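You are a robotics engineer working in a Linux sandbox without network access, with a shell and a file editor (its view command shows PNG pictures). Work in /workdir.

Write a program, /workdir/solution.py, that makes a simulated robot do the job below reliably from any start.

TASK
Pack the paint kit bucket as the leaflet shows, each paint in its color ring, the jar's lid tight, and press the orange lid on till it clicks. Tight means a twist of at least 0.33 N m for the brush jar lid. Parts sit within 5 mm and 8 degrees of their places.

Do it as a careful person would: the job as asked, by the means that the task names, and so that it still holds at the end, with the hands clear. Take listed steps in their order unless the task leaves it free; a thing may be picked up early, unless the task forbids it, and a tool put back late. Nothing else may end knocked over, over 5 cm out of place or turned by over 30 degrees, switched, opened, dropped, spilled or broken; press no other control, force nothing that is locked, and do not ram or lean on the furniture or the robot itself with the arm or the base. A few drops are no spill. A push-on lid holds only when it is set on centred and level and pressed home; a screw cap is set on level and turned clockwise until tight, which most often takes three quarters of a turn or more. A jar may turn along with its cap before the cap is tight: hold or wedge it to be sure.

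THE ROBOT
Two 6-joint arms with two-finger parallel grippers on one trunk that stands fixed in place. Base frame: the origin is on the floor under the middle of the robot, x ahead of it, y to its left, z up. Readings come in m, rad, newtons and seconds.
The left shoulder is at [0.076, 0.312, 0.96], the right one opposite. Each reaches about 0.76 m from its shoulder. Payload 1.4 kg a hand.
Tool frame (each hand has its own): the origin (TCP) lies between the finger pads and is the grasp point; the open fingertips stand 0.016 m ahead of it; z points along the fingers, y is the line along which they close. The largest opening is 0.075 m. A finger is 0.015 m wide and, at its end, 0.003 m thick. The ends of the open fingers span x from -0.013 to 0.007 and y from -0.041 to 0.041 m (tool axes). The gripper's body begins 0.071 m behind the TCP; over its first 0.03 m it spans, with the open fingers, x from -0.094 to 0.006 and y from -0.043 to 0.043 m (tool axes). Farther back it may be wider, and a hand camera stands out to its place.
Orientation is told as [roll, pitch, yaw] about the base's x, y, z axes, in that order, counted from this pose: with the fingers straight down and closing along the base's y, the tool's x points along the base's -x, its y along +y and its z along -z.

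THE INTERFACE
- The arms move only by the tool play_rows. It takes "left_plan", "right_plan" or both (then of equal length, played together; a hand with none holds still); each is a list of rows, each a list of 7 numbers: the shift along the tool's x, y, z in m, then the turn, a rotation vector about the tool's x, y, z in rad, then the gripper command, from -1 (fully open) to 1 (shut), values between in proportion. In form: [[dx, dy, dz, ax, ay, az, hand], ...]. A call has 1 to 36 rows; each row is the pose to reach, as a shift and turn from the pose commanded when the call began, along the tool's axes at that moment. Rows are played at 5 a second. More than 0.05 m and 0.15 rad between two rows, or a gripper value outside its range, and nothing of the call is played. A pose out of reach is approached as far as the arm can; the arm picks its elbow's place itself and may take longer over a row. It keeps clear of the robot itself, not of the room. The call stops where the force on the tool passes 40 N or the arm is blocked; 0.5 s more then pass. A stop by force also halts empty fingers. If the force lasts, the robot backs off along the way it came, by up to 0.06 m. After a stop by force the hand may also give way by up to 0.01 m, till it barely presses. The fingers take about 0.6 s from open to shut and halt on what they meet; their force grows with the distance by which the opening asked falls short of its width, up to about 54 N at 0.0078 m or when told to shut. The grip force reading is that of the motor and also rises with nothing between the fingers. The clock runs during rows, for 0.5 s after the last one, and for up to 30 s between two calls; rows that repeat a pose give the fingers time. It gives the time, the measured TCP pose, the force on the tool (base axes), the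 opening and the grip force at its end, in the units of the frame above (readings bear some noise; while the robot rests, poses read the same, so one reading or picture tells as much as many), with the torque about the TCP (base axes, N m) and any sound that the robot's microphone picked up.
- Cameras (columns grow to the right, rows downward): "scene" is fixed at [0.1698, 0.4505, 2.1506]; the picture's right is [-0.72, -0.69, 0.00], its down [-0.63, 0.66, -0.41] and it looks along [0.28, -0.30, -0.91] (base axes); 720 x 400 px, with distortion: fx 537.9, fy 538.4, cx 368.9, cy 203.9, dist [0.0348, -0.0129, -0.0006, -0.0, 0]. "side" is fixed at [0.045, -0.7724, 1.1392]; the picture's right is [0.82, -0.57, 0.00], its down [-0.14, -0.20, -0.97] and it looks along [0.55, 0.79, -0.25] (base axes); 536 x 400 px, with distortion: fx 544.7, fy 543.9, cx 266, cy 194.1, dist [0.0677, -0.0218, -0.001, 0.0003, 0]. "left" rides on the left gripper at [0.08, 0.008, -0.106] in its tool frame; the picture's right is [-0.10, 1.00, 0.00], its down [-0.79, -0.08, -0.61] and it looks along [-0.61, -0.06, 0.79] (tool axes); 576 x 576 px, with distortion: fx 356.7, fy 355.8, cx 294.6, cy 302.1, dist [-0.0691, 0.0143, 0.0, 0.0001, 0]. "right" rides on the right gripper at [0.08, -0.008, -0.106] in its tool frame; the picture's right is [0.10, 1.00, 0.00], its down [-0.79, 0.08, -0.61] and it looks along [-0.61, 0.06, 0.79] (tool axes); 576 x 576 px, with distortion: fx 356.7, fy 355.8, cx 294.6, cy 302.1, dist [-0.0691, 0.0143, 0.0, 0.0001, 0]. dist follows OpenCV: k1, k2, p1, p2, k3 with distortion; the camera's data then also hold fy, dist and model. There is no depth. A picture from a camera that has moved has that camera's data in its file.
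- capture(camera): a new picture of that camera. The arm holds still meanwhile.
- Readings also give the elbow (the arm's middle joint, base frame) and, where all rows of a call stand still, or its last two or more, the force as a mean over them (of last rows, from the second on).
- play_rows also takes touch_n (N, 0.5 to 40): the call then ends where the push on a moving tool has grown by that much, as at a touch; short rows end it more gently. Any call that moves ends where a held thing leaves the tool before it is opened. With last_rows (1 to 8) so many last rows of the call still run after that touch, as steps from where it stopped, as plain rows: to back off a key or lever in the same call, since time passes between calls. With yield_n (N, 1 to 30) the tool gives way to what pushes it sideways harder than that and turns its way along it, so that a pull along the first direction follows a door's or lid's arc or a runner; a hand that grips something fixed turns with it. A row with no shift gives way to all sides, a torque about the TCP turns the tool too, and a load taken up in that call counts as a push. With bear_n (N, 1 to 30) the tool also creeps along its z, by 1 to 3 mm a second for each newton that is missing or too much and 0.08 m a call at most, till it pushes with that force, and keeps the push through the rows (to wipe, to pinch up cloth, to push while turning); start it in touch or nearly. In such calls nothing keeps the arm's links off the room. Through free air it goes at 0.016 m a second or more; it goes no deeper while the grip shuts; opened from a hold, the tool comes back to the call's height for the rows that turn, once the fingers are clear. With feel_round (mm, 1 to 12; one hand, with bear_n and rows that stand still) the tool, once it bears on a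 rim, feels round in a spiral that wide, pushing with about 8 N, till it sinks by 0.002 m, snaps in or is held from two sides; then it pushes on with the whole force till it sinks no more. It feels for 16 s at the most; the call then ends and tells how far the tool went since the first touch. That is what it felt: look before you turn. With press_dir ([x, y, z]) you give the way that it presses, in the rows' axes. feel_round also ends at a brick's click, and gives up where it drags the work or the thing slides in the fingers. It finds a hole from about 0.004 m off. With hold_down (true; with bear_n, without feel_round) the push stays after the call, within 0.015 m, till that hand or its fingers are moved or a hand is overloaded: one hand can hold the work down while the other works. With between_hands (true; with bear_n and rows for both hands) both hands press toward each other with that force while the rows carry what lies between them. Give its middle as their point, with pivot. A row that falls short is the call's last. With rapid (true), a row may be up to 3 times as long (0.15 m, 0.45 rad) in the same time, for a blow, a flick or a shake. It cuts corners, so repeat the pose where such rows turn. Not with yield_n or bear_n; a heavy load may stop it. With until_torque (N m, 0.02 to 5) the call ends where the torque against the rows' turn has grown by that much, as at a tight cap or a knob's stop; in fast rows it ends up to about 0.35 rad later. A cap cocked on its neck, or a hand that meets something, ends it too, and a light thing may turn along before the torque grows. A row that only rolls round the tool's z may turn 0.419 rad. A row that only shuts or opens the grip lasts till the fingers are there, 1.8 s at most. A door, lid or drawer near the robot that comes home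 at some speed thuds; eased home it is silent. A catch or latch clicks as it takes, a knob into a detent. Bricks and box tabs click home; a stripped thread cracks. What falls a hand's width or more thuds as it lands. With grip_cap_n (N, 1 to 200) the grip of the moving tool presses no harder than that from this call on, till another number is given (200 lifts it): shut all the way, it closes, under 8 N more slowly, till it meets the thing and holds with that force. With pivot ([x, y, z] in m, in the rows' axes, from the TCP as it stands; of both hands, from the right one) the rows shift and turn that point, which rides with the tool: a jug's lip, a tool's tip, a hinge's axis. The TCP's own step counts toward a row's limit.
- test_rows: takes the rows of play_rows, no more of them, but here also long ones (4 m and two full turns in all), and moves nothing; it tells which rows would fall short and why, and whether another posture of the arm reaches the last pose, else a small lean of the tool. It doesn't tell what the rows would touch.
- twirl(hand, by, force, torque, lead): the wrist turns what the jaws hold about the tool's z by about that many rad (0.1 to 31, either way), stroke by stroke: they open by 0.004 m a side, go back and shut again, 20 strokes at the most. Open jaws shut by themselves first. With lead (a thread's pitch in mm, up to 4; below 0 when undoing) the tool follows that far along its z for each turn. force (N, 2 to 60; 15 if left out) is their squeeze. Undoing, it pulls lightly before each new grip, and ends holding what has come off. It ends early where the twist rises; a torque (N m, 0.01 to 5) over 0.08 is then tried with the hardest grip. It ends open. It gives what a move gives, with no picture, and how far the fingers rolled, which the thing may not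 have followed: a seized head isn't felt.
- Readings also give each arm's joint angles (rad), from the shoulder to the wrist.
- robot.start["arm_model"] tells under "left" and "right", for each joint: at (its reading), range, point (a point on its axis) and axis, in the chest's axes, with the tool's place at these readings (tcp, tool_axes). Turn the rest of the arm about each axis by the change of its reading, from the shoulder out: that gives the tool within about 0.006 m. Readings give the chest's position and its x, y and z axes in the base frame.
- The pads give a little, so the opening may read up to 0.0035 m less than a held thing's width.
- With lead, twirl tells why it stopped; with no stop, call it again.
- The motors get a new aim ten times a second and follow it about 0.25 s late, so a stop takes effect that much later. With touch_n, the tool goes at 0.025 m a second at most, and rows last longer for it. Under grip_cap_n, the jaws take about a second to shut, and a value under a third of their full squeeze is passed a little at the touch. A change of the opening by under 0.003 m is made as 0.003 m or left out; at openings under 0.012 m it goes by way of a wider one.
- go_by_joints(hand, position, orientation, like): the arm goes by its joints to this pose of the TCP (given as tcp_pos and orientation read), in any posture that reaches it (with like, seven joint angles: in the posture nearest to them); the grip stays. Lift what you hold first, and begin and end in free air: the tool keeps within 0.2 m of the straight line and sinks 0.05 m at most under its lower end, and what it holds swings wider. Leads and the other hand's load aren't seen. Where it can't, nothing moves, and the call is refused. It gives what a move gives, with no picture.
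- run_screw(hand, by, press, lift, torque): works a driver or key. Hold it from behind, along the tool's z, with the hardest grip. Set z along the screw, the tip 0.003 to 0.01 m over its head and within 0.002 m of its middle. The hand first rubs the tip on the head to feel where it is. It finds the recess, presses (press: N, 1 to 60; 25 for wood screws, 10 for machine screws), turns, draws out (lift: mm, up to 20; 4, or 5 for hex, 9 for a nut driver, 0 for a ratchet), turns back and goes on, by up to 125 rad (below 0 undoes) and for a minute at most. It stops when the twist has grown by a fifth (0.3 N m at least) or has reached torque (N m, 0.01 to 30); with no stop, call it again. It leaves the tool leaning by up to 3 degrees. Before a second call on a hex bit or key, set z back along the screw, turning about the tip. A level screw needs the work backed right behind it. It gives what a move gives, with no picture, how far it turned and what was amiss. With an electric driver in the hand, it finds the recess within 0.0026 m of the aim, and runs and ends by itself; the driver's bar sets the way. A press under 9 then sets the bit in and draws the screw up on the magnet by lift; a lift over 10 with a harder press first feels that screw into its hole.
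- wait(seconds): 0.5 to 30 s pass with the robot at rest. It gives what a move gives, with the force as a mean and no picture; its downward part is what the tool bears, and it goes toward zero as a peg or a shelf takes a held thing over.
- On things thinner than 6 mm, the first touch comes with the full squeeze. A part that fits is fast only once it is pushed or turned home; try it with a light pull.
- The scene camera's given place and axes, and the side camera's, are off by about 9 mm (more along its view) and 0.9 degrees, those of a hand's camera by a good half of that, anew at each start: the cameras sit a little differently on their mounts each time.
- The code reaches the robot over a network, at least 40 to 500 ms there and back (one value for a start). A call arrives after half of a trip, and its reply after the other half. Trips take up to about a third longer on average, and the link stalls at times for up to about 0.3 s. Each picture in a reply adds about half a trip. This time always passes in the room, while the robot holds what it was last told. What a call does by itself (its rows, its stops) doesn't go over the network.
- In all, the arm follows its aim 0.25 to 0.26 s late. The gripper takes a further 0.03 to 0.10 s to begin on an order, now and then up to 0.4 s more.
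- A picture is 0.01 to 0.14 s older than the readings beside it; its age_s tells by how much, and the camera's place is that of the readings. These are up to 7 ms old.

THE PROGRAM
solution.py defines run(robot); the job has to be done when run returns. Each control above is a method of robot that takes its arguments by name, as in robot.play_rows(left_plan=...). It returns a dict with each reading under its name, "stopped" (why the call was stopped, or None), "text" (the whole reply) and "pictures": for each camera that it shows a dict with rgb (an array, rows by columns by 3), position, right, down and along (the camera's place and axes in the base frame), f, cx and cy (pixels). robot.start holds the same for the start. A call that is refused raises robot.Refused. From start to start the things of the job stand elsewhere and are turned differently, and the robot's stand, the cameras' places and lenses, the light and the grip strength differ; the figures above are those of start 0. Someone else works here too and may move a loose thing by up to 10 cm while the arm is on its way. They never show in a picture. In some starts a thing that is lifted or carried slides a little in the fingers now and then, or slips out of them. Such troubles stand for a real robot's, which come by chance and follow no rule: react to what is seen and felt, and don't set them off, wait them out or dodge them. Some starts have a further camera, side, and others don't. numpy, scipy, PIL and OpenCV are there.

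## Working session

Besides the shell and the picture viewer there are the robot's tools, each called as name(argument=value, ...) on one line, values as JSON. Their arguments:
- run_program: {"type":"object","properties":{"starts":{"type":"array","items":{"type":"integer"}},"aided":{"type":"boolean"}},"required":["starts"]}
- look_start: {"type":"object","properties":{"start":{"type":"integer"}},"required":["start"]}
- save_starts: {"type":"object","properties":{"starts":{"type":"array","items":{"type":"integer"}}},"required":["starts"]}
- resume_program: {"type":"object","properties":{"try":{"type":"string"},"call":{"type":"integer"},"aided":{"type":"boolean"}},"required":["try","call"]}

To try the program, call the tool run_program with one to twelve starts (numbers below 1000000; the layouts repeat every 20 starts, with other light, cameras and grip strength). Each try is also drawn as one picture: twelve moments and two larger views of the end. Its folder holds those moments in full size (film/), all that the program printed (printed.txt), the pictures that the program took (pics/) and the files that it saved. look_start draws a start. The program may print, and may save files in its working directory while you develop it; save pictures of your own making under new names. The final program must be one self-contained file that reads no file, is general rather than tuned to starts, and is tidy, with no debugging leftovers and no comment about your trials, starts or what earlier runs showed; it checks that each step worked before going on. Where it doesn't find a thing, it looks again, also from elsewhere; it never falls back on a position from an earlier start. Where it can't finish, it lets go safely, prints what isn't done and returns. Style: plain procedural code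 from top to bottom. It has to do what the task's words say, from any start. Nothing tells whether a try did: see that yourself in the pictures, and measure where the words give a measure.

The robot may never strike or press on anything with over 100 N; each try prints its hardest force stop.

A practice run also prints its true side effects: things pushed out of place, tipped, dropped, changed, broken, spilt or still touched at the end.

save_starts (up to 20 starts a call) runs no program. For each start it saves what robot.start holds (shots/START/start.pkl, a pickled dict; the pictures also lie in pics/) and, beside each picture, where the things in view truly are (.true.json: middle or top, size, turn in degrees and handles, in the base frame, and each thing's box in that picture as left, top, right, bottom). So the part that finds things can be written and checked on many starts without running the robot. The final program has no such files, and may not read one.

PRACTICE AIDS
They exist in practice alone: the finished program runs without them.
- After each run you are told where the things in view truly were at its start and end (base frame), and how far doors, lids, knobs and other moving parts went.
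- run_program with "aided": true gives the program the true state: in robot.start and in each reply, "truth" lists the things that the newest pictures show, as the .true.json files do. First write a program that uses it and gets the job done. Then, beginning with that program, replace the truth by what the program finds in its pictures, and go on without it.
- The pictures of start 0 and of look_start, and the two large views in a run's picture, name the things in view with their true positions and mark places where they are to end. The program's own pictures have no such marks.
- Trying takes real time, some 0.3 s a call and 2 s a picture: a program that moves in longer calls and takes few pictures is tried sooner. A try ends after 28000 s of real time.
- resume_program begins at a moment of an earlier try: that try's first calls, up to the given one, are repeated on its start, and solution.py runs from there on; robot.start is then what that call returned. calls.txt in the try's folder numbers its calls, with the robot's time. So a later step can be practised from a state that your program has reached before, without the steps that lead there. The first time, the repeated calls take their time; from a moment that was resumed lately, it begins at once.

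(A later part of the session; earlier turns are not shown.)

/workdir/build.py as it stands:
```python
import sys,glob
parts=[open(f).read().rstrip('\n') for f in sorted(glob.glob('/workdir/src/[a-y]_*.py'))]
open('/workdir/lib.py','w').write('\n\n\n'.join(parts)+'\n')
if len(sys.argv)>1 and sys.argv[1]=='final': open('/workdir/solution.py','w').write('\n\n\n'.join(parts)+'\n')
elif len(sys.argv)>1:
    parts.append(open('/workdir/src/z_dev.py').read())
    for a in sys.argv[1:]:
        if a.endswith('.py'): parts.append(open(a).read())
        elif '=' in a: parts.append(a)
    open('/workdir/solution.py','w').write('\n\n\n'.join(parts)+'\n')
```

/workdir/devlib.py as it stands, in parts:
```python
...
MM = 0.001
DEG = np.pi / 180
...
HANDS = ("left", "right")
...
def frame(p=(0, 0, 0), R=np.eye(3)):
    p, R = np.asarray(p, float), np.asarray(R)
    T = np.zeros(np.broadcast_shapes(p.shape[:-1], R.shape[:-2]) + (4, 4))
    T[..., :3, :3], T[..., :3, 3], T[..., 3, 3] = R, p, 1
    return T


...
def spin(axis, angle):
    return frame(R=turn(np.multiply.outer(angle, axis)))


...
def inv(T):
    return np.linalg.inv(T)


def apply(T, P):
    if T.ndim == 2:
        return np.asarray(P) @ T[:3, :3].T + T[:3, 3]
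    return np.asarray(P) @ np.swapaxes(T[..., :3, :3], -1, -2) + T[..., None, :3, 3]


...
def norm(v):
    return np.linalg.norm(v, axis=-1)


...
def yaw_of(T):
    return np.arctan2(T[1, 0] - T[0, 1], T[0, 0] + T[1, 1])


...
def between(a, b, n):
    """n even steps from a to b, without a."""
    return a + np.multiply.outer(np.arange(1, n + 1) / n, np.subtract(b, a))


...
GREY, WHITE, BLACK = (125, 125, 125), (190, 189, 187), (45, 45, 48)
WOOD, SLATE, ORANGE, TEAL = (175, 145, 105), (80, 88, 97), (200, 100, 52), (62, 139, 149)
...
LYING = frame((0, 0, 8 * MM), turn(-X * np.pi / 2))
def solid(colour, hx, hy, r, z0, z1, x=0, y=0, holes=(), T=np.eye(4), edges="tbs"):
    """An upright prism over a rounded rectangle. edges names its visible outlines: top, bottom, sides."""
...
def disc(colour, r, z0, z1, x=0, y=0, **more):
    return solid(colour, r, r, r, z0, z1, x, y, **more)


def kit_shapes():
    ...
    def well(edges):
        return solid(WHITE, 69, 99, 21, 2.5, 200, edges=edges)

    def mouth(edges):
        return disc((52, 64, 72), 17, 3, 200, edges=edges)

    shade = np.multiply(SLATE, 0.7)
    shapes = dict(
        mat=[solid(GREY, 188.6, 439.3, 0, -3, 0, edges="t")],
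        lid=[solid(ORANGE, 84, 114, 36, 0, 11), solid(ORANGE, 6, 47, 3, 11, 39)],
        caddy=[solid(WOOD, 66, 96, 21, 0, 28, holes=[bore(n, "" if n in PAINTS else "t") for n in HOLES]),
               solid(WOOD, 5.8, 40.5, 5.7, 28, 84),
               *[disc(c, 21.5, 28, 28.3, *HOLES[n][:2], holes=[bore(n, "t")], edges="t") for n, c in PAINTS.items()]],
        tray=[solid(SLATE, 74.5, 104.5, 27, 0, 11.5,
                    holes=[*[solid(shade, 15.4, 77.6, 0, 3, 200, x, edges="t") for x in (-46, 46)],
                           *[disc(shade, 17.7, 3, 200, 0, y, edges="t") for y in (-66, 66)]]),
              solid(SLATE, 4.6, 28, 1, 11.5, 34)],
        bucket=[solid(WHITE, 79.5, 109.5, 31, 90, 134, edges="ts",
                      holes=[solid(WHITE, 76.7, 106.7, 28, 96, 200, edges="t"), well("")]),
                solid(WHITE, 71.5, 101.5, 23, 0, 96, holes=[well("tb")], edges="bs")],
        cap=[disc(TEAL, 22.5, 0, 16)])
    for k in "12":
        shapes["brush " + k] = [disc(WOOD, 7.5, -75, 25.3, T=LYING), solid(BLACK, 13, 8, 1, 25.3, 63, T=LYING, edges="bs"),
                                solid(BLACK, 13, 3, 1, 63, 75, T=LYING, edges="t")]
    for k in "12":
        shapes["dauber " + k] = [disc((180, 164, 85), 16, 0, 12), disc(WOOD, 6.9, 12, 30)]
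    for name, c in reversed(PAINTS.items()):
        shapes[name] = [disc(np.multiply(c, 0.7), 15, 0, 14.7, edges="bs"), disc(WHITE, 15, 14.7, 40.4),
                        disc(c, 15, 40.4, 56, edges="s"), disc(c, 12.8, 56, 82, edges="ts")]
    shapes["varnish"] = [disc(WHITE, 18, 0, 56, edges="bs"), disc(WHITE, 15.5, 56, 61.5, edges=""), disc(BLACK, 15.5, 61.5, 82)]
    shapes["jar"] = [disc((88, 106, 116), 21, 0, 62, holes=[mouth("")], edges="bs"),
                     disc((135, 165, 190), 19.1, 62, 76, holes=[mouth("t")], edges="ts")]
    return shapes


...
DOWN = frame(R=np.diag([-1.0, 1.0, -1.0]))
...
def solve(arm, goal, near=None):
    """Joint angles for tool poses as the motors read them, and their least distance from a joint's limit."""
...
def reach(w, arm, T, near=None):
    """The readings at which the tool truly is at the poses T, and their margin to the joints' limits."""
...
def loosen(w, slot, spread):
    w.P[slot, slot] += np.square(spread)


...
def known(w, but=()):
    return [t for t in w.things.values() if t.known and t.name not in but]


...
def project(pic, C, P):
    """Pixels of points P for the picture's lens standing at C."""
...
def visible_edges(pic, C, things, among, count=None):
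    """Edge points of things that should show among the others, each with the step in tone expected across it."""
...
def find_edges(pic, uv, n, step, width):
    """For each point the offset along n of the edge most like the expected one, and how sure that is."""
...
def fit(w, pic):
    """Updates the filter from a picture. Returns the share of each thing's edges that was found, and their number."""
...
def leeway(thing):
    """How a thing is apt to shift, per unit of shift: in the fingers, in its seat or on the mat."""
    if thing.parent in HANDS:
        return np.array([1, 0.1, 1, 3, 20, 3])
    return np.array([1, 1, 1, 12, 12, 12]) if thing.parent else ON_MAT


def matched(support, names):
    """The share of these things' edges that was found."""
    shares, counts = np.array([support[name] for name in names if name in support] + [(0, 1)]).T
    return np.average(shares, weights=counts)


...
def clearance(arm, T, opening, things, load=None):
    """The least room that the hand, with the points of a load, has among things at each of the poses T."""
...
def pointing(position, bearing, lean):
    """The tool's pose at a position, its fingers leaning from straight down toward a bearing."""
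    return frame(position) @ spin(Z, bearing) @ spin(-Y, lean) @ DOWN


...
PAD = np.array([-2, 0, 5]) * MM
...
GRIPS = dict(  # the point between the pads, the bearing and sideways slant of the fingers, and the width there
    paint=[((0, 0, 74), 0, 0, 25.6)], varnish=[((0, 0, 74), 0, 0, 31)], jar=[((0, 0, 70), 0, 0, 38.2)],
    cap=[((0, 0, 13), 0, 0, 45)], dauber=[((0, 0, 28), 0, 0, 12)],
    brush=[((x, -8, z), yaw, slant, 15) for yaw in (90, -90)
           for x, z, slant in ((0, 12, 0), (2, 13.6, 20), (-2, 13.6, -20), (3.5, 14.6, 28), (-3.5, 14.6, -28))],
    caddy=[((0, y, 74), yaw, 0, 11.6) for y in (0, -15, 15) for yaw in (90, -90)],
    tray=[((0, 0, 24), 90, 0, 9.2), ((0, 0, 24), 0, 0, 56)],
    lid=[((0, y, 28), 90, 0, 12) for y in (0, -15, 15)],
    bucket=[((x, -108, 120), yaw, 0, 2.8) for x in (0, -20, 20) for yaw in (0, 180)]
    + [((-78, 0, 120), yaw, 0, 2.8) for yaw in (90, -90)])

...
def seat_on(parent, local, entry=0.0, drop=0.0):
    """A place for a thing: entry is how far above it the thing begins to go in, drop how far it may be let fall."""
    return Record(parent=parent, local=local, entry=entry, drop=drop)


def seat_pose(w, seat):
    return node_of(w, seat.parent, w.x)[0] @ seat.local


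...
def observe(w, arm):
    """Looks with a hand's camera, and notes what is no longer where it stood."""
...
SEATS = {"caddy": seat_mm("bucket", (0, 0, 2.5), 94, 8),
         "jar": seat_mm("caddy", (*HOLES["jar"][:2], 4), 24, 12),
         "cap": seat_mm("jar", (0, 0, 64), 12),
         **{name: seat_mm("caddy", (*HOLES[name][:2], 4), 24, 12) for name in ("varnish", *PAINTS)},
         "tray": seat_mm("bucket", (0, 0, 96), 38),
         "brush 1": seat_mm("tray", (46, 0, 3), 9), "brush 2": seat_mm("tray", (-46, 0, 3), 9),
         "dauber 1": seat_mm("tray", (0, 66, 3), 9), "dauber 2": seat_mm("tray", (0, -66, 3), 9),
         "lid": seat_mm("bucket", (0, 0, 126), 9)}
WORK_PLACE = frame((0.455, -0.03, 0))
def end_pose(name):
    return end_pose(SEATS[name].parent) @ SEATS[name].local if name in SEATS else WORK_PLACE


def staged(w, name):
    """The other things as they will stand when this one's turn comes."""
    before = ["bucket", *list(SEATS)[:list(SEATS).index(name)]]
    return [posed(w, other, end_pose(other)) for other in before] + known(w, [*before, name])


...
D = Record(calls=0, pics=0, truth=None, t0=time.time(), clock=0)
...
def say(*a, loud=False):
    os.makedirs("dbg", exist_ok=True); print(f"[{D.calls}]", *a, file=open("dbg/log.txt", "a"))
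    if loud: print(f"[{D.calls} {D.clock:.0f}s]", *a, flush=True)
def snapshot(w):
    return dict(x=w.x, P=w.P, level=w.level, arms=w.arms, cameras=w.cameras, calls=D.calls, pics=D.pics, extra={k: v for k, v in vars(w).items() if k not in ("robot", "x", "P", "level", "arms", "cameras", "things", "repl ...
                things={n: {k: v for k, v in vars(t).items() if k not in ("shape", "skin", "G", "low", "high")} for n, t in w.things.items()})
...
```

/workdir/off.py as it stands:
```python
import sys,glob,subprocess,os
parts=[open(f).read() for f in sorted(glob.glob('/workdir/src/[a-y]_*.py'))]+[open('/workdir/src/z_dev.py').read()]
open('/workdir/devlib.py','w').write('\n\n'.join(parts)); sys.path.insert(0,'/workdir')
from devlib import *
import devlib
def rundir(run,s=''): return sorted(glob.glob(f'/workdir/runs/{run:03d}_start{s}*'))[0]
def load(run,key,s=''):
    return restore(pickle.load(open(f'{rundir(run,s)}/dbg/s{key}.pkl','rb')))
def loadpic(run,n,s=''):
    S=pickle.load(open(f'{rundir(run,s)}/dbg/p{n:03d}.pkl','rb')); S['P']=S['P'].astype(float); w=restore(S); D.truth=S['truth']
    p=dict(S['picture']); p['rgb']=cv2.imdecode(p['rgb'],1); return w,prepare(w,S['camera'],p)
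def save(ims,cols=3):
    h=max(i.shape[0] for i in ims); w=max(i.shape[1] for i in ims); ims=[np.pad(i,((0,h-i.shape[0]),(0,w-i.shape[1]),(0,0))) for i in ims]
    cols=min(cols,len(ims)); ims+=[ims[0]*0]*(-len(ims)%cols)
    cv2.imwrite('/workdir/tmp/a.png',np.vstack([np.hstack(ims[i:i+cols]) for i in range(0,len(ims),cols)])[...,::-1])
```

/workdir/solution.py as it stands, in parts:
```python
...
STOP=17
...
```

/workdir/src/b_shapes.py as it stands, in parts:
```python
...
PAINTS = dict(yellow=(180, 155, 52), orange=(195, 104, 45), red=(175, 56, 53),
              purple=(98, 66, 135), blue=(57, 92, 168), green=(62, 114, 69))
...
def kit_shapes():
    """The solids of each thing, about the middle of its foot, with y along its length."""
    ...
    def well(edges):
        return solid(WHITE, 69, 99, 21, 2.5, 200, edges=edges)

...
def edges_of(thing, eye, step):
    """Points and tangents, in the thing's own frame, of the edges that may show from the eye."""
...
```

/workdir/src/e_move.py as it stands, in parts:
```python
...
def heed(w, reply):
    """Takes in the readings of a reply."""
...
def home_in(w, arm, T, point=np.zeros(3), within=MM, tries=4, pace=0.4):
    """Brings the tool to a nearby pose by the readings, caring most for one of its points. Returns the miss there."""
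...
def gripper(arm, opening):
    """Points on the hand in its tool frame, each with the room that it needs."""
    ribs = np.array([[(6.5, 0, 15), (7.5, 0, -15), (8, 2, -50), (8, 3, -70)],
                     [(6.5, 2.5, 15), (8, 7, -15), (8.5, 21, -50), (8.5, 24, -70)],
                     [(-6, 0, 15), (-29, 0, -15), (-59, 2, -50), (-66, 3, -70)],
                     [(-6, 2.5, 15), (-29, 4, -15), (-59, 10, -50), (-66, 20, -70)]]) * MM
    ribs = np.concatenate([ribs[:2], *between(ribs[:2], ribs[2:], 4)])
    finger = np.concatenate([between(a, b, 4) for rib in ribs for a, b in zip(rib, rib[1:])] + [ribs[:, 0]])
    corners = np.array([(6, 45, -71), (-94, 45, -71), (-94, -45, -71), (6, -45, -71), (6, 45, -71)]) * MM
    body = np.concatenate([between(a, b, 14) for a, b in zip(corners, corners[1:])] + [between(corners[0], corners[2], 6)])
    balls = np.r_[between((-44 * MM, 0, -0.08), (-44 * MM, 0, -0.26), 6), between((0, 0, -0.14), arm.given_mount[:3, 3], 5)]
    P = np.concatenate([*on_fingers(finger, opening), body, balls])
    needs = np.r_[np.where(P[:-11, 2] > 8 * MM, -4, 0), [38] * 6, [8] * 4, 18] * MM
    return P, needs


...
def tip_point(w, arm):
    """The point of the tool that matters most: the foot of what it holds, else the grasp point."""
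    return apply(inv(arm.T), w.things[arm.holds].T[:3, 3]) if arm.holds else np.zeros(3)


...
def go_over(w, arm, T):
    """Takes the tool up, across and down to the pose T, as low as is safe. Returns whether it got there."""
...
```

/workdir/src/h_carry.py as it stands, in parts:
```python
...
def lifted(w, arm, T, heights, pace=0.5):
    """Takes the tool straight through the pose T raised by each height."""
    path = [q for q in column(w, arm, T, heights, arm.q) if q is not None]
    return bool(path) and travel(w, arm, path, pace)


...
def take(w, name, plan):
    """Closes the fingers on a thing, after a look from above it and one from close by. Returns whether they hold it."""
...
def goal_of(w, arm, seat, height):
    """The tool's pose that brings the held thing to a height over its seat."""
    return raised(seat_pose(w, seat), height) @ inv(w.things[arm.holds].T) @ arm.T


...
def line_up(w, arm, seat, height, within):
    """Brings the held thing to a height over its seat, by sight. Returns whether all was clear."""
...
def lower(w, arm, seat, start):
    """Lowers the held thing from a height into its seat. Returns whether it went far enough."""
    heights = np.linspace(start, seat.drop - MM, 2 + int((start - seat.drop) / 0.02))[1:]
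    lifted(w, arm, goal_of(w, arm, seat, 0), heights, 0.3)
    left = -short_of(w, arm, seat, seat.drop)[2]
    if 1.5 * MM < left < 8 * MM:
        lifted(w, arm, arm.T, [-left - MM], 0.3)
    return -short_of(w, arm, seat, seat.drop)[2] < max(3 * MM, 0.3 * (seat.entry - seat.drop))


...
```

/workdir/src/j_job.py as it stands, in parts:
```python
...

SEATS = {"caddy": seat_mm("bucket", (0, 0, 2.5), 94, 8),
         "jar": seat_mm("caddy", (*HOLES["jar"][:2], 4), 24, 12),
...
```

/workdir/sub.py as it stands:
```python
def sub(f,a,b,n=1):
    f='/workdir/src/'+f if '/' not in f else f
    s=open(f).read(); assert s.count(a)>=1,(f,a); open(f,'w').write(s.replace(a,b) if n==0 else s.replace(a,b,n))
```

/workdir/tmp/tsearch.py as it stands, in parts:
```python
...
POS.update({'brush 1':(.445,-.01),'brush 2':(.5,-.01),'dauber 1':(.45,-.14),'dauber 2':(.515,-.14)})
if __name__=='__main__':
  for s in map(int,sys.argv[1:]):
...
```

View /workdir/tmp/a.png

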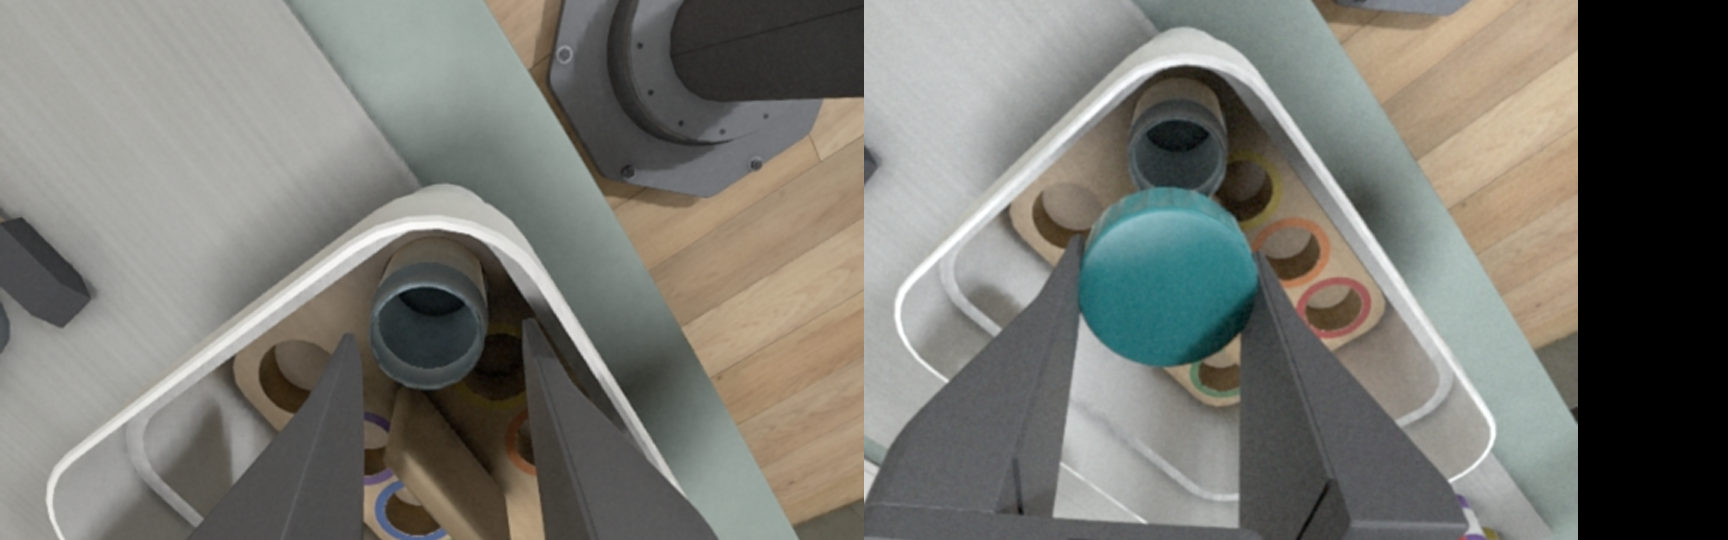

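```bash
cd /workdir; cat > tmp/ba2.py <<'E'
import sys,json,re,inspect; sys.path.insert(0,'/workdir')
from off import *
from scipy.spatial import cKDTree
from multiprocessing import Pool
np.set_printoptions(precision=2)
# generic: parameters are (kind, solid index, hole index or None, attribute list)
def parts(sh,kind,si,hi):
    names=[n for n in sh if n==kind or n.split()[0]==kind or (kind=='paint' and n in PAINTS)]
    out=[]
    for n in names:
        for i in np.atleast_1d(si):
            s=sh[n][i]; out+= [s] if hi is None else [s.holes[h] for h in np.atleast_1d(hi)]
    return out
def bump(sh,spec,d):
    for kind,si,hi,attr,*sg in spec:
        for s in parts(sh,kind,si,hi):
            e=d*MM*(sg[0] if sg else 1)
            if attr=='R': s.half=s.half+e; s.r+=e
            elif attr=='hx': s.half=s.half+[e,0]
            elif attr=='hy': s.half=s.half+[0,e]
            elif attr=='x': s.mid=s.mid+[e,0]
            elif attr=='y': s.mid=s.mid+[0,e]
            elif attr=='|x|': s.mid=s.mid+[e*np.sign(s.mid[0]),0]
            elif attr=='|y|': s.mid=s.mid+[0,e*np.sign(s.mid[1])]
            else: setattr(s,attr,getattr(s,attr)+e)
            n=s.normals[:-2]; s.offsets=np.r_[np.abs(n[:,0])*(s.half[0]-s.r)+np.abs(n[:,1])*(s.half[1]-s.r)+s.r+n[:,:2]@s.mid,s.z1,-s.z0]
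exec(open(sys.argv[1]).read())   # PARAMS, PICS
K=list(PARAMS)
def shapes(v):
    sh=kit_shapes()
    for k,d in zip(K,v): bump(sh,PARAMS[k],d)
    return sh
def one(a):
    (run,n,s),v,width=a
    try: w,pic=loadpic(run,n,s)
    except FileNotFoundError: return None
    sh=shapes(v); alt=[shapes(v+1e-3*e) for e in np.eye(len(v))]
    for nm,t in w.things.items():
        t.shape=sh[nm]
        if t.known: loosen(w,t.slot,leeway(t)*1e-3)
    sup=fit(w,pic); C=pic.C; T=known(w); E=visible_edges(pic,C,T,T)
    names=[nm for nm in sup if sup[nm][0]>(.4 if nm not in('mat','bucket') else .25) and sup[nm][1]>20]
    if matched(sup,w.things)<.5 or not names: return None
    N=len(v)+6+6*len(names); H=np.zeros((N,N)); b=np.zeros(N); st={}
    H[len(v):len(v)+6,len(v):len(v)+6]=np.diag(1/np.array([.01]*3+[.02]*3)**2)
    for j,nm in enumerate(names):
        t=w.things[nm]; k=E.who==nm; P=E.P[k]; nn=E.n[k]; uv=project(pic,C,P)
        off,sure=find_edges(pic,uv,nn,E.step[k],width); wt=sure/(1+(off/(.5*width))**2); wt/=1+wt.sum()/100
        g=np.stack([((project(pic,C,P+e)-uv)*nn).sum(1)/1e-5 for e in np.eye(3)*1e-5],1)
        pitch=np.clip(norm(t.T[:3,3]-C[:3,3])/pic.K[0,0]*3,3*MM,5*MM)*(1+5*t.high[1])
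        L0=edges_of(t,C[:3,3],pitch)[0]; idx=cKDTree(L0).query(E.local[k])[1]
        J=np.zeros((len(P),N))
        for i,kk in enumerate(K):
            if not any(nm==q[0] or nm.split()[0]==q[0] or (q[0]=='paint' and nm in PAINTS) for q in PARAMS[kk]): continue
            L1=edges_of(Record(**{**vars(t),'shape':alt[i][nm]}),C[:3,3],pitch)[0]
            if len(L1)==len(L0): J[:,i]=(((L1-L0)[idx]@t.T[:3,:3].T)*g).sum(1)/1e-3
        J[:,len(v):len(v)+6]=np.c_[g,np.cross(P-C[:3,3],g)]; o=len(v)+6+6*j
        J[:,o:o+6]=np.c_[g,np.cross(P-t.T[:3,3],g)]
        H+=(J.T*wt)@J; b+=(J.T*wt)@off
        sd=[2,2,2,20,20,20] if t.parent in HANDS else [2,2,.1,.5,.5,20] if t.parent in(None,'bucket') else [2,2,1,5,5,20]
        H[o:o+6,o:o+6]+=np.diag(1/(np.array(sd)*1e-3)**2); st[nm.split()[0] if nm not in PAINTS else 'paint']=sup[nm][0]
    m=len(v); S=np.linalg.solve(H[m:,m:],np.c_[H[m:,:m],b[m:]])
    return H[:m,:m]-H[:m,m:]@S[:,:m], b[:m]-H[:m,m:]@S[:,m], st
if __name__=='__main__':
    v=np.zeros(len(K))
    for width in WIDTHS:
        with Pool(2) as p: R=[r for r in p.map(one,[(a,v,width) for a in PICS]) if r]
        H=sum(r[0] for r in R)+np.eye(len(K))/9; v=v+np.linalg.solve(H,sum(r[1] for r in R)-v/9)
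        S={}
        for r in R:
            for k,x in r[2].items(): S.setdefault(k,[]).append(x)
        print(len(R),{k:round(float(np.mean(x)),2) for k,x in S.items()})
    sh=kit_shapes(); sd=np.sqrt(np.diag(np.linalg.inv(H)))
    def val(k):
        kind,si,hi,attr=PARAMS[k][0][:4]; s=parts(sh,kind,si,hi)[0]
        return 1e3*{'R':s.half[0],'hx':s.half[0],'hy':s.half[1],'x':s.mid[0],'y':s.mid[1],'|x|':abs(s.mid[0]),'|y|':abs(s.mid[1])}.get(attr,getattr(s,attr,0))
    print('; '.join(f'{k} {val(k):.1f}>{val(k)+d:.1f}±{e:.1f}' for k,d,e in zip(K,v,sd)))
E
cat > tmp/p1.py <<'E'
N_=None
PARAMS=dict(mat_x=[('mat',0,N_,'hx')],mat_y=[('mat',0,N_,'hy')],
 b_ox=[('bucket',0,N_,'hx')],b_oy=[('bucket',0,N_,'hy')],b_or=[('bucket',0,N_,'r')],b_top=[('bucket',0,N_,'z1')],
 b_ix=[('bucket',0,0,'hx')],b_iy=[('bucket',0,0,'hy')],b_ir=[('bucket',0,0,'r')],
 b_ledge=[('bucket',1,N_,'z1'),('bucket',0,0,'z0')],b_wx=[('bucket',1,0,'hx'),('bucket',0,1,'hx')],b_wy=[('bucket',1,0,'hy'),('bucket',0,1,'hy')],b_wr=[('bucket',1,0,'r'),('bucket',0,1,'r')],
 b_lx=[('bucket',1,N_,'hx')],b_ly=[('bucket',1,N_,'hy')],b_lr=[('bucket',1,N_,'r')],
 c_r=[('caddy',0,N_,'r')],c_top=[('caddy',0,N_,'z1'),('caddy',1,N_,'z0'),('caddy',range(2,8),N_,'z0'),('caddy',range(2,8),N_,'z1')],
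 c_hx=[('caddy',1,N_,'hx')],c_hy=[('caddy',1,N_,'hy')],c_hr=[('caddy',1,N_,'r')],c_hy0=[('caddy',1,N_,'y')],
 c_ring=[('caddy',range(2,8),N_,'R')],c_bore=[('caddy',range(2,8),0,'R'),('caddy',0,range(2,8),'R')],
 c_jr=[('caddy',0,0,'R')],c_jx=[('caddy',0,0,'x')],c_jy=[('caddy',0,0,'y')],c_vr=[('caddy',0,1,'R')],c_vx=[('caddy',0,1,'x')],c_vy=[('caddy',0,1,'y')],
 c_px=[('caddy',range(2,8),N_,'|x|'),('caddy',range(2,8),0,'|x|'),('caddy',0,range(2,8),'|x|')],
 c_py=[('caddy',range(2,8),N_,'y'),('caddy',range(2,8),0,'y'),('caddy',0,range(2,8),'y')],
 t_r=[('tray',0,N_,'r')],t_top=[('tray',0,N_,'z1'),('tray',1,N_,'z0')],t_sx=[('tray',0,(0,1),'hx')],t_sy=[('tray',0,(0,1),'hy')],t_s0=[('tray',0,(0,1),'|x|')],
 t_dr=[('tray',0,(2,3),'R')],t_dy=[('tray',0,(2,3),'|y|')],t_hx=[('tray',1,N_,'hx')],t_hy=[('tray',1,N_,'hy')],
 l_r=[('lid',0,N_,'r')],l_top=[('lid',0,N_,'z1'),('lid',1,N_,'z0')],l_hx=[('lid',1,N_,'hx')],l_hy=[('lid',1,N_,'hy')],
 br_r=[('brush',0,N_,'R')],br_end=[('brush',0,N_,'z0')],br_neck=[('brush',0,N_,'z1'),('brush',1,N_,'z0')],br_ch=[('brush',1,N_,'z1'),('brush',2,N_,'z0')],br_tip=[('brush',2,N_,'hy')],
 d_h=[('dauber',0,N_,'z1'),('dauber',1,N_,'z0')],d_r=[('dauber',1,N_,'R')],cap_r=[('cap',0,N_,'R')],
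 j_sh=[('jar',0,N_,'z1'),('jar',1,N_,'z0')],j_nr=[('jar',1,N_,'R')],j_m=[('jar',(0,1),0,'R')],
 p_l0=[('paint',0,N_,'z1'),('paint',1,N_,'z0')],p_l1=[('paint',1,N_,'z1'),('paint',2,N_,'z0')],p_sh=[('paint',2,N_,'z1'),('paint',3,N_,'z0')],p_cr=[('paint',3,N_,'R')])
PICS=[(15,n,'') for n in [*range(14,48,1),66,67,68,69,70,71,72,73,74,75,88,93,94,95,97,98,105,106]]+[(13,n,'') for n in range(14,29)]+[(14,n,'') for n in range(6,14)]
WIDTHS=(6,4,3,2)
E
sed -i 's/"caddy": seat_mm("bucket", (0, 0, 2.5)/"caddy": seat_mm("bucket", (0, 0, 4)/' src/j_job.py; sed -i 's/69, 99, 21, 2.5, 200/69, 99, 21, 4, 200/' src/b_shapes.py; time OMP_NUM_THREADS=1 python tmp/ba2.py tmp/p1.py
```

```text
70 {'brush': 0.69, 'bucket': 0.62, 'dauber': 0.73, 'mat': 0.63, 'tray': 0.92, 'caddy': 0.79, 'paint': 0.76, 'cap': 0.79, 'jar': 0.66, 'lid': 0.68, 'varnish': 0.84}
73 {'brush': 0.71, 'bucket': 0.74, 'dauber': 0.74, 'mat': 0.64, 'tray': 0.93, 'caddy': 0.8, 'paint': 0.77, 'cap': 0.79, 'jar': 0.67, 'lid': 0.76, 'varnish': 0.85}
73 {'brush': 0.73, 'bucket': 0.75, 'dauber': 0.74, 'mat': 0.64, 'tray': 0.93, 'caddy': 0.8, 'paint': 0.77, 'cap': 0.79, 'jar': 0.67, 'lid': 0.85, 'varnish': 0.85}
74 {'brush': 0.72, 'bucket': 0.73, 'dauber': 0.74, 'mat': 0.64, 'tray': 0.93, 'caddy': 0.8, 'paint': 0.74, 'cap': 0.79, 'jar': 0.67, 'lid': 0.87, 'varnish': 0.85}
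mat_x 188.6>191.0±0.3; mat_y 439.3>440.4±0.7; b_ox 79.5>79.1±0.1; b_oy 109.5>109.9±0.2; b_or 31.0>30.8±0.3; b_top 134.0>135.6±0.1; b_ix 76.7>76.6±0.1; b_iy 106.7>107.2±0.2; b_ir 28.0>28.6±0.3; b_ledge 96.0>98.6±0.2; b_wx 69.0>70.2±0.1; b_wy 99.0>100.9±0.2; b_wr 21.0>21.9±0.5; b_lx 71.5>70.9±0.5; b_ly 101.5>101.5±1.0; b_lr 23.0>22.7±2.1; c_r 21.0>20.5±0.2; c_top 28.0>28.8±0.1; c_hx 5.8>5.1±0.1; c_hy 40.5>40.0±0.2; c_hr 5.7>3.2±0.4; c_hy0 0.0>-0.1±0.1; c_ring 21.5>21.5±0.0; c_bore 16.4>16.2±0.0; c_jr 22.3>22.3±0.0; c_jx -36.0>-36.1±0.1; c_jy -68.0>-68.0±0.1; c_vr 19.3>19.3±0.0; c_vx 38.0>38.1±0.1; c_vy -68.0>-68.0±0.1; c_px 39.0>39.1±0.0; c_py -23.0>-22.9±0.1; t_r 27.0>26.7±0.2; t_top 11.5>12.1±0.1; t_sx 15.4>15.6±0.0; t_sy 77.6>77.6±0.1; t_s0 46.0>46.1±0.0; t_dr 17.7>17.7±0.1; t_dy 66.0>66.1±0.1; t_hx 4.6>4.4±0.1; t_hy 28.0>27.8±0.1; l_r 36.0>35.4±0.5; l_top 11.0>14.6±0.2; l_hx 6.0>7.2±0.4; l_hy 47.0>44.5±0.5; br_r 7.5>7.9±0.0; br_end -75.0>-75.5±0.2; br_neck 25.3>25.5±0.1; br_ch 63.0>63.0±3.0; br_tip 3.0>0.5±0.1; d_h 12.0>12.2±0.1; d_r 6.9>7.1±0.0; cap_r 22.5>22.5±0.1; j_sh 62.0>62.0±3.0; j_nr 19.1>19.4±0.1; j_m 17.0>17.7±0.1; p_l0 14.7>14.4±0.1; p_l1 40.4>39.4±0.1; p_sh 56.0>56.0±3.0; p_cr 12.8>13.0±0.0
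real	2m5.689s
user	3m54.097s
sys	0m2.425s
```

```bash
cd /workdir
python - <<'E'
from sub import sub
sub('b_shapes.py','solid(WHITE, 69, 99, 21, 4, 200','solid(WHITE, 70, 100.5, 22, 4, 200')
sub('b_shapes.py','solid(WHITE, 79.5, 109.5, 31, 90, 134','solid(WHITE, 79.2, 109.7, 31, 92, 135.5')
sub('b_shapes.py','solid(WHITE, 76.7, 106.7, 28, 96, 200','solid(WHITE, 76.6, 107.1, 28.5, 98.5, 200')
sub('b_shapes.py','solid(WHITE, 71.5, 101.5, 23, 0, 96','solid(WHITE, 72, 102.5, 24, 0, 98.5')
sub('b_shapes.py','188.6, 439.3','191, 440.4')
sub('b_shapes.py','solid(ORANGE, 84, 114, 36, 0, 11), solid(ORANGE, 6, 47, 3, 11, 39)','solid(ORANGE, 84, 114, 35.5, 0, 14.6), solid(ORANGE, 7, 44.7, 3, 14.6, 39)')
sub('b_shapes.py','solid(WOOD, 66, 96, 21, 0, 28,','solid(WOOD, 66, 96, 20.5, 0, 28.5,')
sub('b_shapes.py','solid(WOOD, 5.8, 40.5, 5.7, 28, 84)','solid(WOOD, 5.1, 40, 3.2, 28.5, 84)')
sub('b_shapes.py','disc(c, 21.5, 28, 28.3,','disc(c, 21.5, 28.5, 28.9,')
sub('b_shapes.py',', 16.4)',', 16.3)',0)
sub('b_shapes.py','27, 0, 11.5,','27, 0, 12,'); sub('b_shapes.py','4.6, 28, 1, 11.5, 34','4.4, 27.8, 1, 12, 34'); sub('b_shapes.py','shade, 15.4, 77.6','shade, 15.6, 77.6')
sub('b_shapes.py','disc(WOOD, 7.5, -75, 25.3, T=LYING), solid(BLACK, 13, 8, 1, 25.3, 63','disc(WOOD, 7.9, -75.3, 25.5, T=LYING), solid(BLACK, 13, 8, 1, 25.5, 63')
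sub('b_shapes.py','solid(BLACK, 13, 3, 1, 63, 75','solid(BLACK, 13, 1.2, 1, 63, 75')
sub('b_shapes.py','disc(WOOD, 6.9, 12, 30)','disc(WOOD, 7, 12, 30)')
sub('b_shapes.py','15, 0, 14.7,','15, 0, 14.4,'); sub('b_shapes.py','15, 14.7, 40.4)','15, 14.4, 39.4)'); sub('b_shapes.py','disc(c, 15, 40.4, 56','disc(c, 15, 39.4, 56'); sub('b_shapes.py','disc(c, 12.8, 56','disc(c, 13, 56')
sub('b_shapes.py','disc((52, 64, 72), 17, 3','disc((52, 64, 72), 17.6, 3'); sub('b_shapes.py','190), 19.1, 62','190), 19.4, 62')
sub('f_plan.py','0, 0, 25.6)','0, 0, 26)'); sub('f_plan.py','0, 0, 38.2)','0, 0, 38.8)'); sub('f_plan.py','28), 0, 0, 12)','28), 0, 0, 14)'); sub('f_plan.py','slant, 15) for','slant, 16) for'); sub('f_plan.py','yaw, 0, 11.6)','yaw, 0, 10.2)'); sub('f_plan.py','(0, y, 28), 90, 0, 12)','(0, y, 30), 90, 0, 14)'); sub('f_plan.py','-108, 120)','-108.4, 122)'); sub('f_plan.py','(-78, 0, 120)','(-78, 0, 122)')
sub('j_job.py','(0, 0, 96), 38','(0, 0, 98.5), 37'); sub('j_job.py','(0, 0, 126), 9','(0, 0, 124), 11.5')
E
cat > tmp/t1.py <<'E'
import sys; sys.path.insert(0,'/workdir')
from off import *
import devlib
w=load(15,16)
for by in(-0.03,0.0,0.03):
  devlib.WORK_PLACE=frame((.455,by,0)); then=[t for t in staged(w,'cap') if t.name in('bucket','caddy')]
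  c=apply(end_pose('jar'),[0,0,64*MM+13*MM]); B=np.arange(-180,180,5)
  for h,arm in w.arms.items():
    for lean in(-20,-10,0,10,20,30,40):
      T=np.array([pointing(c,b*DEG,lean*DEG)@frame(-PAD) for b in B]); m=reach(w,arm,T)[1]; cl=clearance(arm,T,.049,then)
      def rng(ok):
          s='';i=0
          while i<len(B):
              if ok[i]:
                  j=i
                  while j+1<len(B) and ok[j+1]: j+=1
                  s+=f'{B[i]}..{B[j]} '; i=j
              i+=1
          return s
      if ((m>.1)&(cl>0)).any(): print(by,h,lean,'| ok',rng((m>.1)&(cl>0)),'| ok3',rng((m>.1)&(cl>.003)),'| room',rng(cl>0))
E
python tmp/t1.py
```

```text
-0.03 left -20 | ok 60..70  | ok3 60..70  | room 45..80 
-0.03 left -10 | ok 65..70  | ok3  | room 5..10 25..70 
-0.03 left 20 | ok -60..-60 -20..-20  | ok3  | room -165..-160 -115..-100 -60..-60 -20..-20 50..50 60..60 100..100 
-0.03 left 30 | ok -30..-25  | ok3  | room -130..-100 -30..-25 105..110 
-0.03 left 40 | ok -20..-20  | ok3  | room -170..-170 -130..-100 -20..-20 
-0.03 right -20 | ok 70..80  | ok3 70..70  | room 45..80 
-0.03 right -10 | ok 5..10 25..70  | ok3 35..60  | room 5..10 25..70 
-0.03 right 0 | ok 40..55 75..75  | ok3  | room 40..55 75..75 
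-0.03 right 10 | ok -45..-45 25..25 85..85  | ok3  | room -170..-170 -115..-115 -85..-85 -45..-45 25..25 85..85 
-0.03 right 20 | ok -60..-60 -20..-20 50..50 60..60 100..100  | ok3  | room -165..-160 -115..-100 -60..-60 -20..-20 50..50 60..60 100..100 
-0.03 right 30 | ok -30..-25 105..110  | ok3  | room -140..-100 -30..-25 105..110 
-0.03 right 40 | ok -20..-20  | ok3  | room -135..-100 -20..-20 
0.0 left -20 | ok 50..70  | ok3 50..70  | room 45..80 
0.0 left -10 | ok 50..70  | ok3 50..60  | room 5..10 25..70 
0.0 left 0 | ok 55..55  | ok3  | room 40..55 75..75 
0.0 left 20 | ok -60..-60 -20..-20  | ok3  | room -165..-160 -115..-100 -60..-60 -20..-20 50..50 60..60 100..100 
0.0 left 30 | ok -30..-25  | ok3  | room -130..-100 -30..-25 105..110 
0.0 left 40 | ok -20..-20  | ok3  | room -170..-170 -130..-100 -20..-20 
0.0 right -10 | ok 5..10 25..70  | ok3 35..60  | room 5..10 25..70 
0.0 right 0 | ok 40..55 75..75  | ok3  | room 40..55 75..75 
0.0 right 10 | ok -45..-45 25..25 85..85  | ok3  | room -170..-170 -115..-115 -85..-85 -45..-45 25..25 85..85 
0.0 right 20 | ok -60..-60 -20..-20 50..50 60..60 100..100  | ok3  | room -165..-160 -115..-100 -60..-60 -20..-20 50..50 60..60 100..100 
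0.0 right 30 | ok -30..-25 105..110  | ok3  | room -140..-100 -30..-25 105..110 
0.0 right 40 | ok -20..-20  | ok3  | room -135..-100 -20..-20 
0.03 left -20 | ok 45..75  | ok3 50..70  | room 45..80 
0.03 left -10 | ok 40..70  | ok3 40..60  | room 5..10 25..70 
0.03 left 0 | ok 40..55  | ok3  | room 40..55 75..75 
0.03 left 10 | ok -85..-85 -45..-45 25..25  | ok3  | room -170..-170 -115..-115 -85..-85 -45..-45 25..25 85..85 
0.03 left 20 | ok -60..-60 -20..-20 50..50  | ok3  | room -165..-160 -115..-100 -60..-60 -20..-20 50..50 60..60 100..100 
0.03 left 30 | ok -30..-25  | ok3  | room -130..-100 -30..-25 105..110 
0.03 left 40 | ok -20..-20  | ok3  | room -170..-170 -130..-100 -20..-20 
0.03 right -10 | ok 5..10 60..70  | ok3 60..60  | room 5..10 25..70 
0.03 right 0 | ok 40..55 75..75  | ok3  | room 40..55 75..75 
0.03 right 10 | ok -45..-45 25..25 85..85  | ok3  | room -170..-170 -115..-115 -85..-85 -45..-45 25..25 85..85 
0.03 right 20 | ok -60..-60 -20..-20 50..50 60..60 100..100  | ok3  | room -165..-160 -115..-100 -60..-60 -20..-20 50..50 60..60 100..100 
0.03 right 30 | ok -30..-25 105..110  | ok3  | room -140..-100 -30..-25 105..110 
0.03 right 40 | ok -20..-20  | ok3  | room -135..-100 -20..-20 
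```

```bash
cd /workdir; python - <<'E'
from sub import sub
sub('e_move.py',"""    ribs = np.concatenate([ribs[:2], *between(ribs[:2], ribs[2:], 4)])
    finger = np.concatenate([between(a, b, 4) for rib in ribs for a, b in zip(rib, rib[1:])] + [ribs[:, 0]])
""","""    faces = np.concatenate(between(ribs[:2], ribs[2:], 4)[:3])
    finger = np.concatenate([between(a, b, n) for lines, n in ((ribs, 11), (faces, 3)) for line in lines for a, b in zip(line, line[1:])]
                            + [ribs[:, 0]])
""")
sub('h_carry.py',"< max(3 * MM, 0.3 * (seat.entry - seat.drop))","< (max(3 * MM, 0.3 * (seat.entry - seat.drop)) if seat.parent else 0.012)")
E
cat > tmp/x1.py <<'E'
def tr(w, tag):
    w.robot.capture(camera="right"); E = {e["name"]: e for e in D.truth}; o = tag
    for k in ("brush jar lid", "brush jar", "paint caddy"):
        if k in E: e = E[k]; o += f" | {k[-3:]} {np.array(e['centre']) * 1e3 - [400, -100, 800]} y{e['yaw']:.0f} t{e['tilt']}"
    say(o)
def raw(w, arm, rows, tag, **o):
    r = w.robot.play_rows(right_plan=[[*x, arm.grip] for x in rows], **o); heed(w, r); arm.aim = arm.q; arm.side = np.zeros(6)
    say(tag, "F", np.array(r["right_ft_force"]), "M", np.array(r["right_torque"]) * 100, f"b {yaw_of(arm.T @ DOWN) / DEG:.0f} o {arm.opening * 1e3:.1f}", r["stopped"]); return r
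def AFTER(w):
    arm = w.arms["right"]; t = w.things["cap"]
    tool = pointing(apply(t.T, [0, 0, 0.013]), 60 * DEG, -5 * DEG) @ frame(-PAD)
    assert take(w, "cap", Record(arm=arm, tool=tool, grasp=inv(t.T) @ tool, width=0.045, merit=0))
    seat = SEATS["cap"]; seat = seat_on("jar", seat.local @ spin(Z, yaw_of(t.T) - yaw_of(seat_pose(w, seat))), 0.012); D.parent = "jar"
    go_over(w, arm, goal_of(w, arm, seat, 0.09)); observe(w, arm); home_in(w, arm, goal_of(w, arm, seat, 0.08), tip_point(w, arm), 2.5 * MM)
    lifted(w, arm, goal_of(w, arm, seat, 0), [0.05, 0.018]); line_up(w, arm, seat, 0.018, 1.3 * MM); tr(w, "poised")
    pickle.dump(snapshot(w), open("dbg/spoised.pkl", "wb"))
    r = raw(w, arm, [[0] * 6] * 12, "bear", bear_n=8); say(r["text"][:900]); tr(w, "down")
    for k in range(3):
        r = raw(w, arm, [[0, 0, 0, 0, 0, a] for a in [.1, .2, .3, .4, .5, .6, .7, .8, .8]], "turn", bear_n=8); tr(w, "turned")
        arm.grip = 1 - 0.051 / 0.0375; raw(w, arm, [[0] * 6] * 3, "open"); tr(w, "open")
        raw(w, arm, [[0, 0, 0, 0, 0, -a] for a in [.1, .2, .3, .4, .5, .6, .7, .8, .8]], "back"); tr(w, "back")
        arm.grip = 1; raw(w, arm, [[0] * 6] * 3, "shut")
    r = w.robot.twirl(hand="right", by=0.7, force=30, lead=3); heed(w, r); say(r["text"][:700]); tr(w, "twirl")
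E
python build.py dev STOP=16 VERB=1 "RESUME=('015_start0',16)" tmp/x1.py
```

```text
(no output)
```

resume_program(try="015_start0", call=353, aided=true)

```text
start 0: the program ran to its end; ended at 736 s after 47 calls; force stops 0; side effects: none; picture: runs/016_start0/film.png
truly, at the start (base frame, m): paint caddy middle [0.505, -0.29, 0.791], turned -90.0 degrees; travel paint middle [0.455, 0.253, 0.79], turned -16.0 degrees; travel paint middle [0.525, 0.385, 0.79], turned 95.0 degrees; travel paint middle [0.455, 0.385, 0.79], turned -90.0 degrees; travel paint middle [0.525, 0.253, 0.79], turned 169.0 degrees; travel paint middle [0.455, 0.187, 0.79], turned 21.0 degrees; travel paint middle [0.455, 0.319, 0.79], turned -53.0 degrees; varnish bottle middle [0.525, 0.319, 0.79], turned -10.0 degrees; brush jar middle [0.525, 0.187, 0.787], turned -90.0 degrees; brush tray middle [0.68, -0.295, 0.766], turned -90.0 degrees; short foam brush middle [0.445, -0.01, 0.757], turned -90.0 degrees; sponge dauber middle [0.45, -0.14, 0.764], turned -90.0 degrees; short foam brush middle [0.5, -0.01, 0.757], turned -90.0 degrees; sponge dauber middle [0.515, -0.14, 0.764], turned -90.0 degrees; brush jar lid middle [0.455, 0.13, 0.757], turned -90.0 degrees; paint kit lid middle [0.665, 0.285, 0.768], turned -90.0 degrees
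truly, at the end (base frame, m): paint caddy middle [0.465, -0.055, 0.795], turned -160.0 degrees; travel paint middle [0.455, 0.253, 0.79], turned -16.0 degrees; travel paint middle [0.525, 0.385, 0.79], turned 95.0 degrees; travel paint middle [0.455, 0.385, 0.79], turned -90.0 degrees; travel paint middle [0.525, 0.253, 0.79], turned 169.0 degrees; travel paint middle [0.455, 0.187, 0.79], turned 21.0 degrees; travel paint middle [0.455, 0.319, 0.79], turned -53.0 degrees; varnish bottle middle [0.525, 0.319, 0.79], turned -10.0 degrees; brush jar middle [0.388, -0.045, 0.795], turned 65.0 degrees; brush tray middle [0.68, -0.295, 0.766], turned -90.0 degrees; short foam brush middle [0.574, -0.252, 0.757], turned -89.0 degrees; sponge dauber middle [0.412, -0.395, 0.764], turned -90.0 degrees; short foam brush middle [0.452, -0.43, 0.757], turned -178.0 degrees; sponge dauber middle [0.458, -0.395, 0.764], turned -40.0 degrees; brush jar lid middle [0.46, -0.095, 0.789], turned -26.0 degrees; paint kit lid middle [0.665, 0.285, 0.768], turned -90.0 degrees
[400 736s] END real 443
```

```bash
cd /workdir; ./lg 16 | cut -c1-260 | grep -v "^left_\|^chest\|^right_[jef]"
```

```text
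[353] STOP 16
[353] take cap at [564.9 -426.8 -0.1] right merit 0.0 lean 5 bearing 60
[357] look 94 r all 0.77 | cap 0.83/70 err [-4.4 -4.3 2.4] tilt 0.0/0
[359] look 95 r all 0.83 | cap 0.90/70 err [-4.4 -4.7 2.2] tilt 0.0/0
[360] look 96 r all 0.83 | cap 0.86/70 err [-4.4 -4.7 2.2] tilt 0.0/0
[361] look 97 r all 0.87 | cap 0.89/70 err [-4.4 -4.7 2.1] tilt 0.0/0
[362] shut 43.9
[362] take -> True
[366] look 98 r all 0.62 | cap 0.62/50 err [0.3 0.6 1.7] rel tilt 1.8/2
[369] look 99 r all 0.68 low:jar0.2/19 | cap 0.57/51 err [0.4 0.4 0.5] rel tilt 0.7/3
[374] look 100 r all 0.65 | cap 0.54/46 err [0.2 0.9 1.4] rel tilt 0.2/3
[375] poised | lid [17. 11. 46.] y-151 t3 | jar [17. 10. -5.] y-106 t0 | ddy [54. 77. -5.] y-91 t0
[376] bear F [3.9 2.1 8.3] M [-15. 11. 4.] b 60 o 43.9 None
[376] time_s: 680.1
right_tcp_pos: [0.4143, -0.0781, 0.8579]
right_orientation: [-0.026, -0.077, 1.012]
right_mean force: [2.62, 1.11, 2.54]
right_torque: [-0.15, 0.11, 0.04]
right_opening: 0.0439
right joints allow a turn about the tool's z of: [2.443, -1.571]
[377] down | lid [21. 12. 42.] y-151 t3 | jar [17. 9. -5.] y-106 t2 | ddy [54. 77. -5.] y-91 t0
[378] turn F [2.3 -0.7 10.9] M [-22. 17. 8.] b 16 o 43.9 None
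[379] turned | lid [24. 6. 42.] y165 t5 | jar [14. 9. -5.] y-127 t1 | ddy [54. 77. -5.] y-91 t0
[380] open F [0.5 0.1 1.6] M [-6. 0. 0.] b 14 o 50.8 None
[381] open | lid [78. 21. -11.] y30 t180 | jar [15. 7. -5.] y-124 t0 | ddy [53. 75. -5.] y-91 t0
[382] back F [2.3 1.9 0.6] M [-4. 2. -4.] b 58 o 50.8 None
[383] back | lid [78. 21. -11.] y30 t180 | jar [15. 7. -5.] y-124 t0 | ddy [53. 75. -5.] y-91 t0
[384] shut F [2.1 1.5 2.7] M [-9. 4. -1.] b 59 o 34.7 None
[385] turn F [0.8 -1.4 9.1] M [-21. 14. 12.] b 16 o 34.7 None
[386] turned | lid [77. 21. -11.] y30 t180 | jar [14. 7. -5.] y-168 t1 | ddy [53. 75. -5.] y-91 t0
[387] open F [0.7 0.5 1.4] M [-4. 1. 0.] b 14 o 50.8 None
[388] open | lid [77. 20. -11.] y30 t180 | jar [14. 7. -5.] y-168 t0 | ddy [52. 74. -5.] y-91 t0
[389] back F [2.9 0.6 0.3] M [-6. 6. -3.] b 58 o 50.8 None
[390] back | lid [77. 20. -11.] y30 t180 | jar [14. 7. -5.] y-168 t0 | ddy [52. 74. -5.] y-91 t0
[391] shut F [0.4 -0.6 2.1] M [38. 16. -7.] b 59 o 14.5 None
[392] turn F [0.4 0.3 9.5] M [-12. -22. 41.] b 18 o 13.9 None
[393] turned | lid [65. 6. -11.] y1 t180 | jar [2. 21. -2.] y156 t12 | ddy [70. 65. -5.] y-122 t0
[394] open F [-0.1 1.1 2. ] M [-7. 1. 4.] b 15 o 50.8 None
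[395] open | lid [65. 6. -11.] y1 t180 | jar [2. 27. -5.] y159 t0 | ddy [70. 65. -5.] y-122 t0
[396] back F [3. 1.6 2.1] M [-7. 6. -5.] b 58 o 50.8 None
[397] back | lid [81. 28. -11.] y9 t180 | jar [2. 18. -5.] y161 t1 | ddy [68. 61. -5.] y-120 t0
[398] shut F [3. 0.6 1.9] M [11. 20. -2.] b 60 o 9.6 None
[399] time_s: 736.1
right_tcp_pos: [0.4212, -0.06, 0.8167]
right_orientation: [0.052, -0.086, 0.27]
right_mean force: [-0.75, -0.29, 0.52]
right_torque: [-0.03, 0.04, 0.04]
right_opening: 0.0376
[400] twirl | lid [60. 5. -11.] y-26 t180 | jar [-12. 55. -5.] y65 t0 | ddy [65. 45. -5.] y-160 t0
[400] END real 443
```

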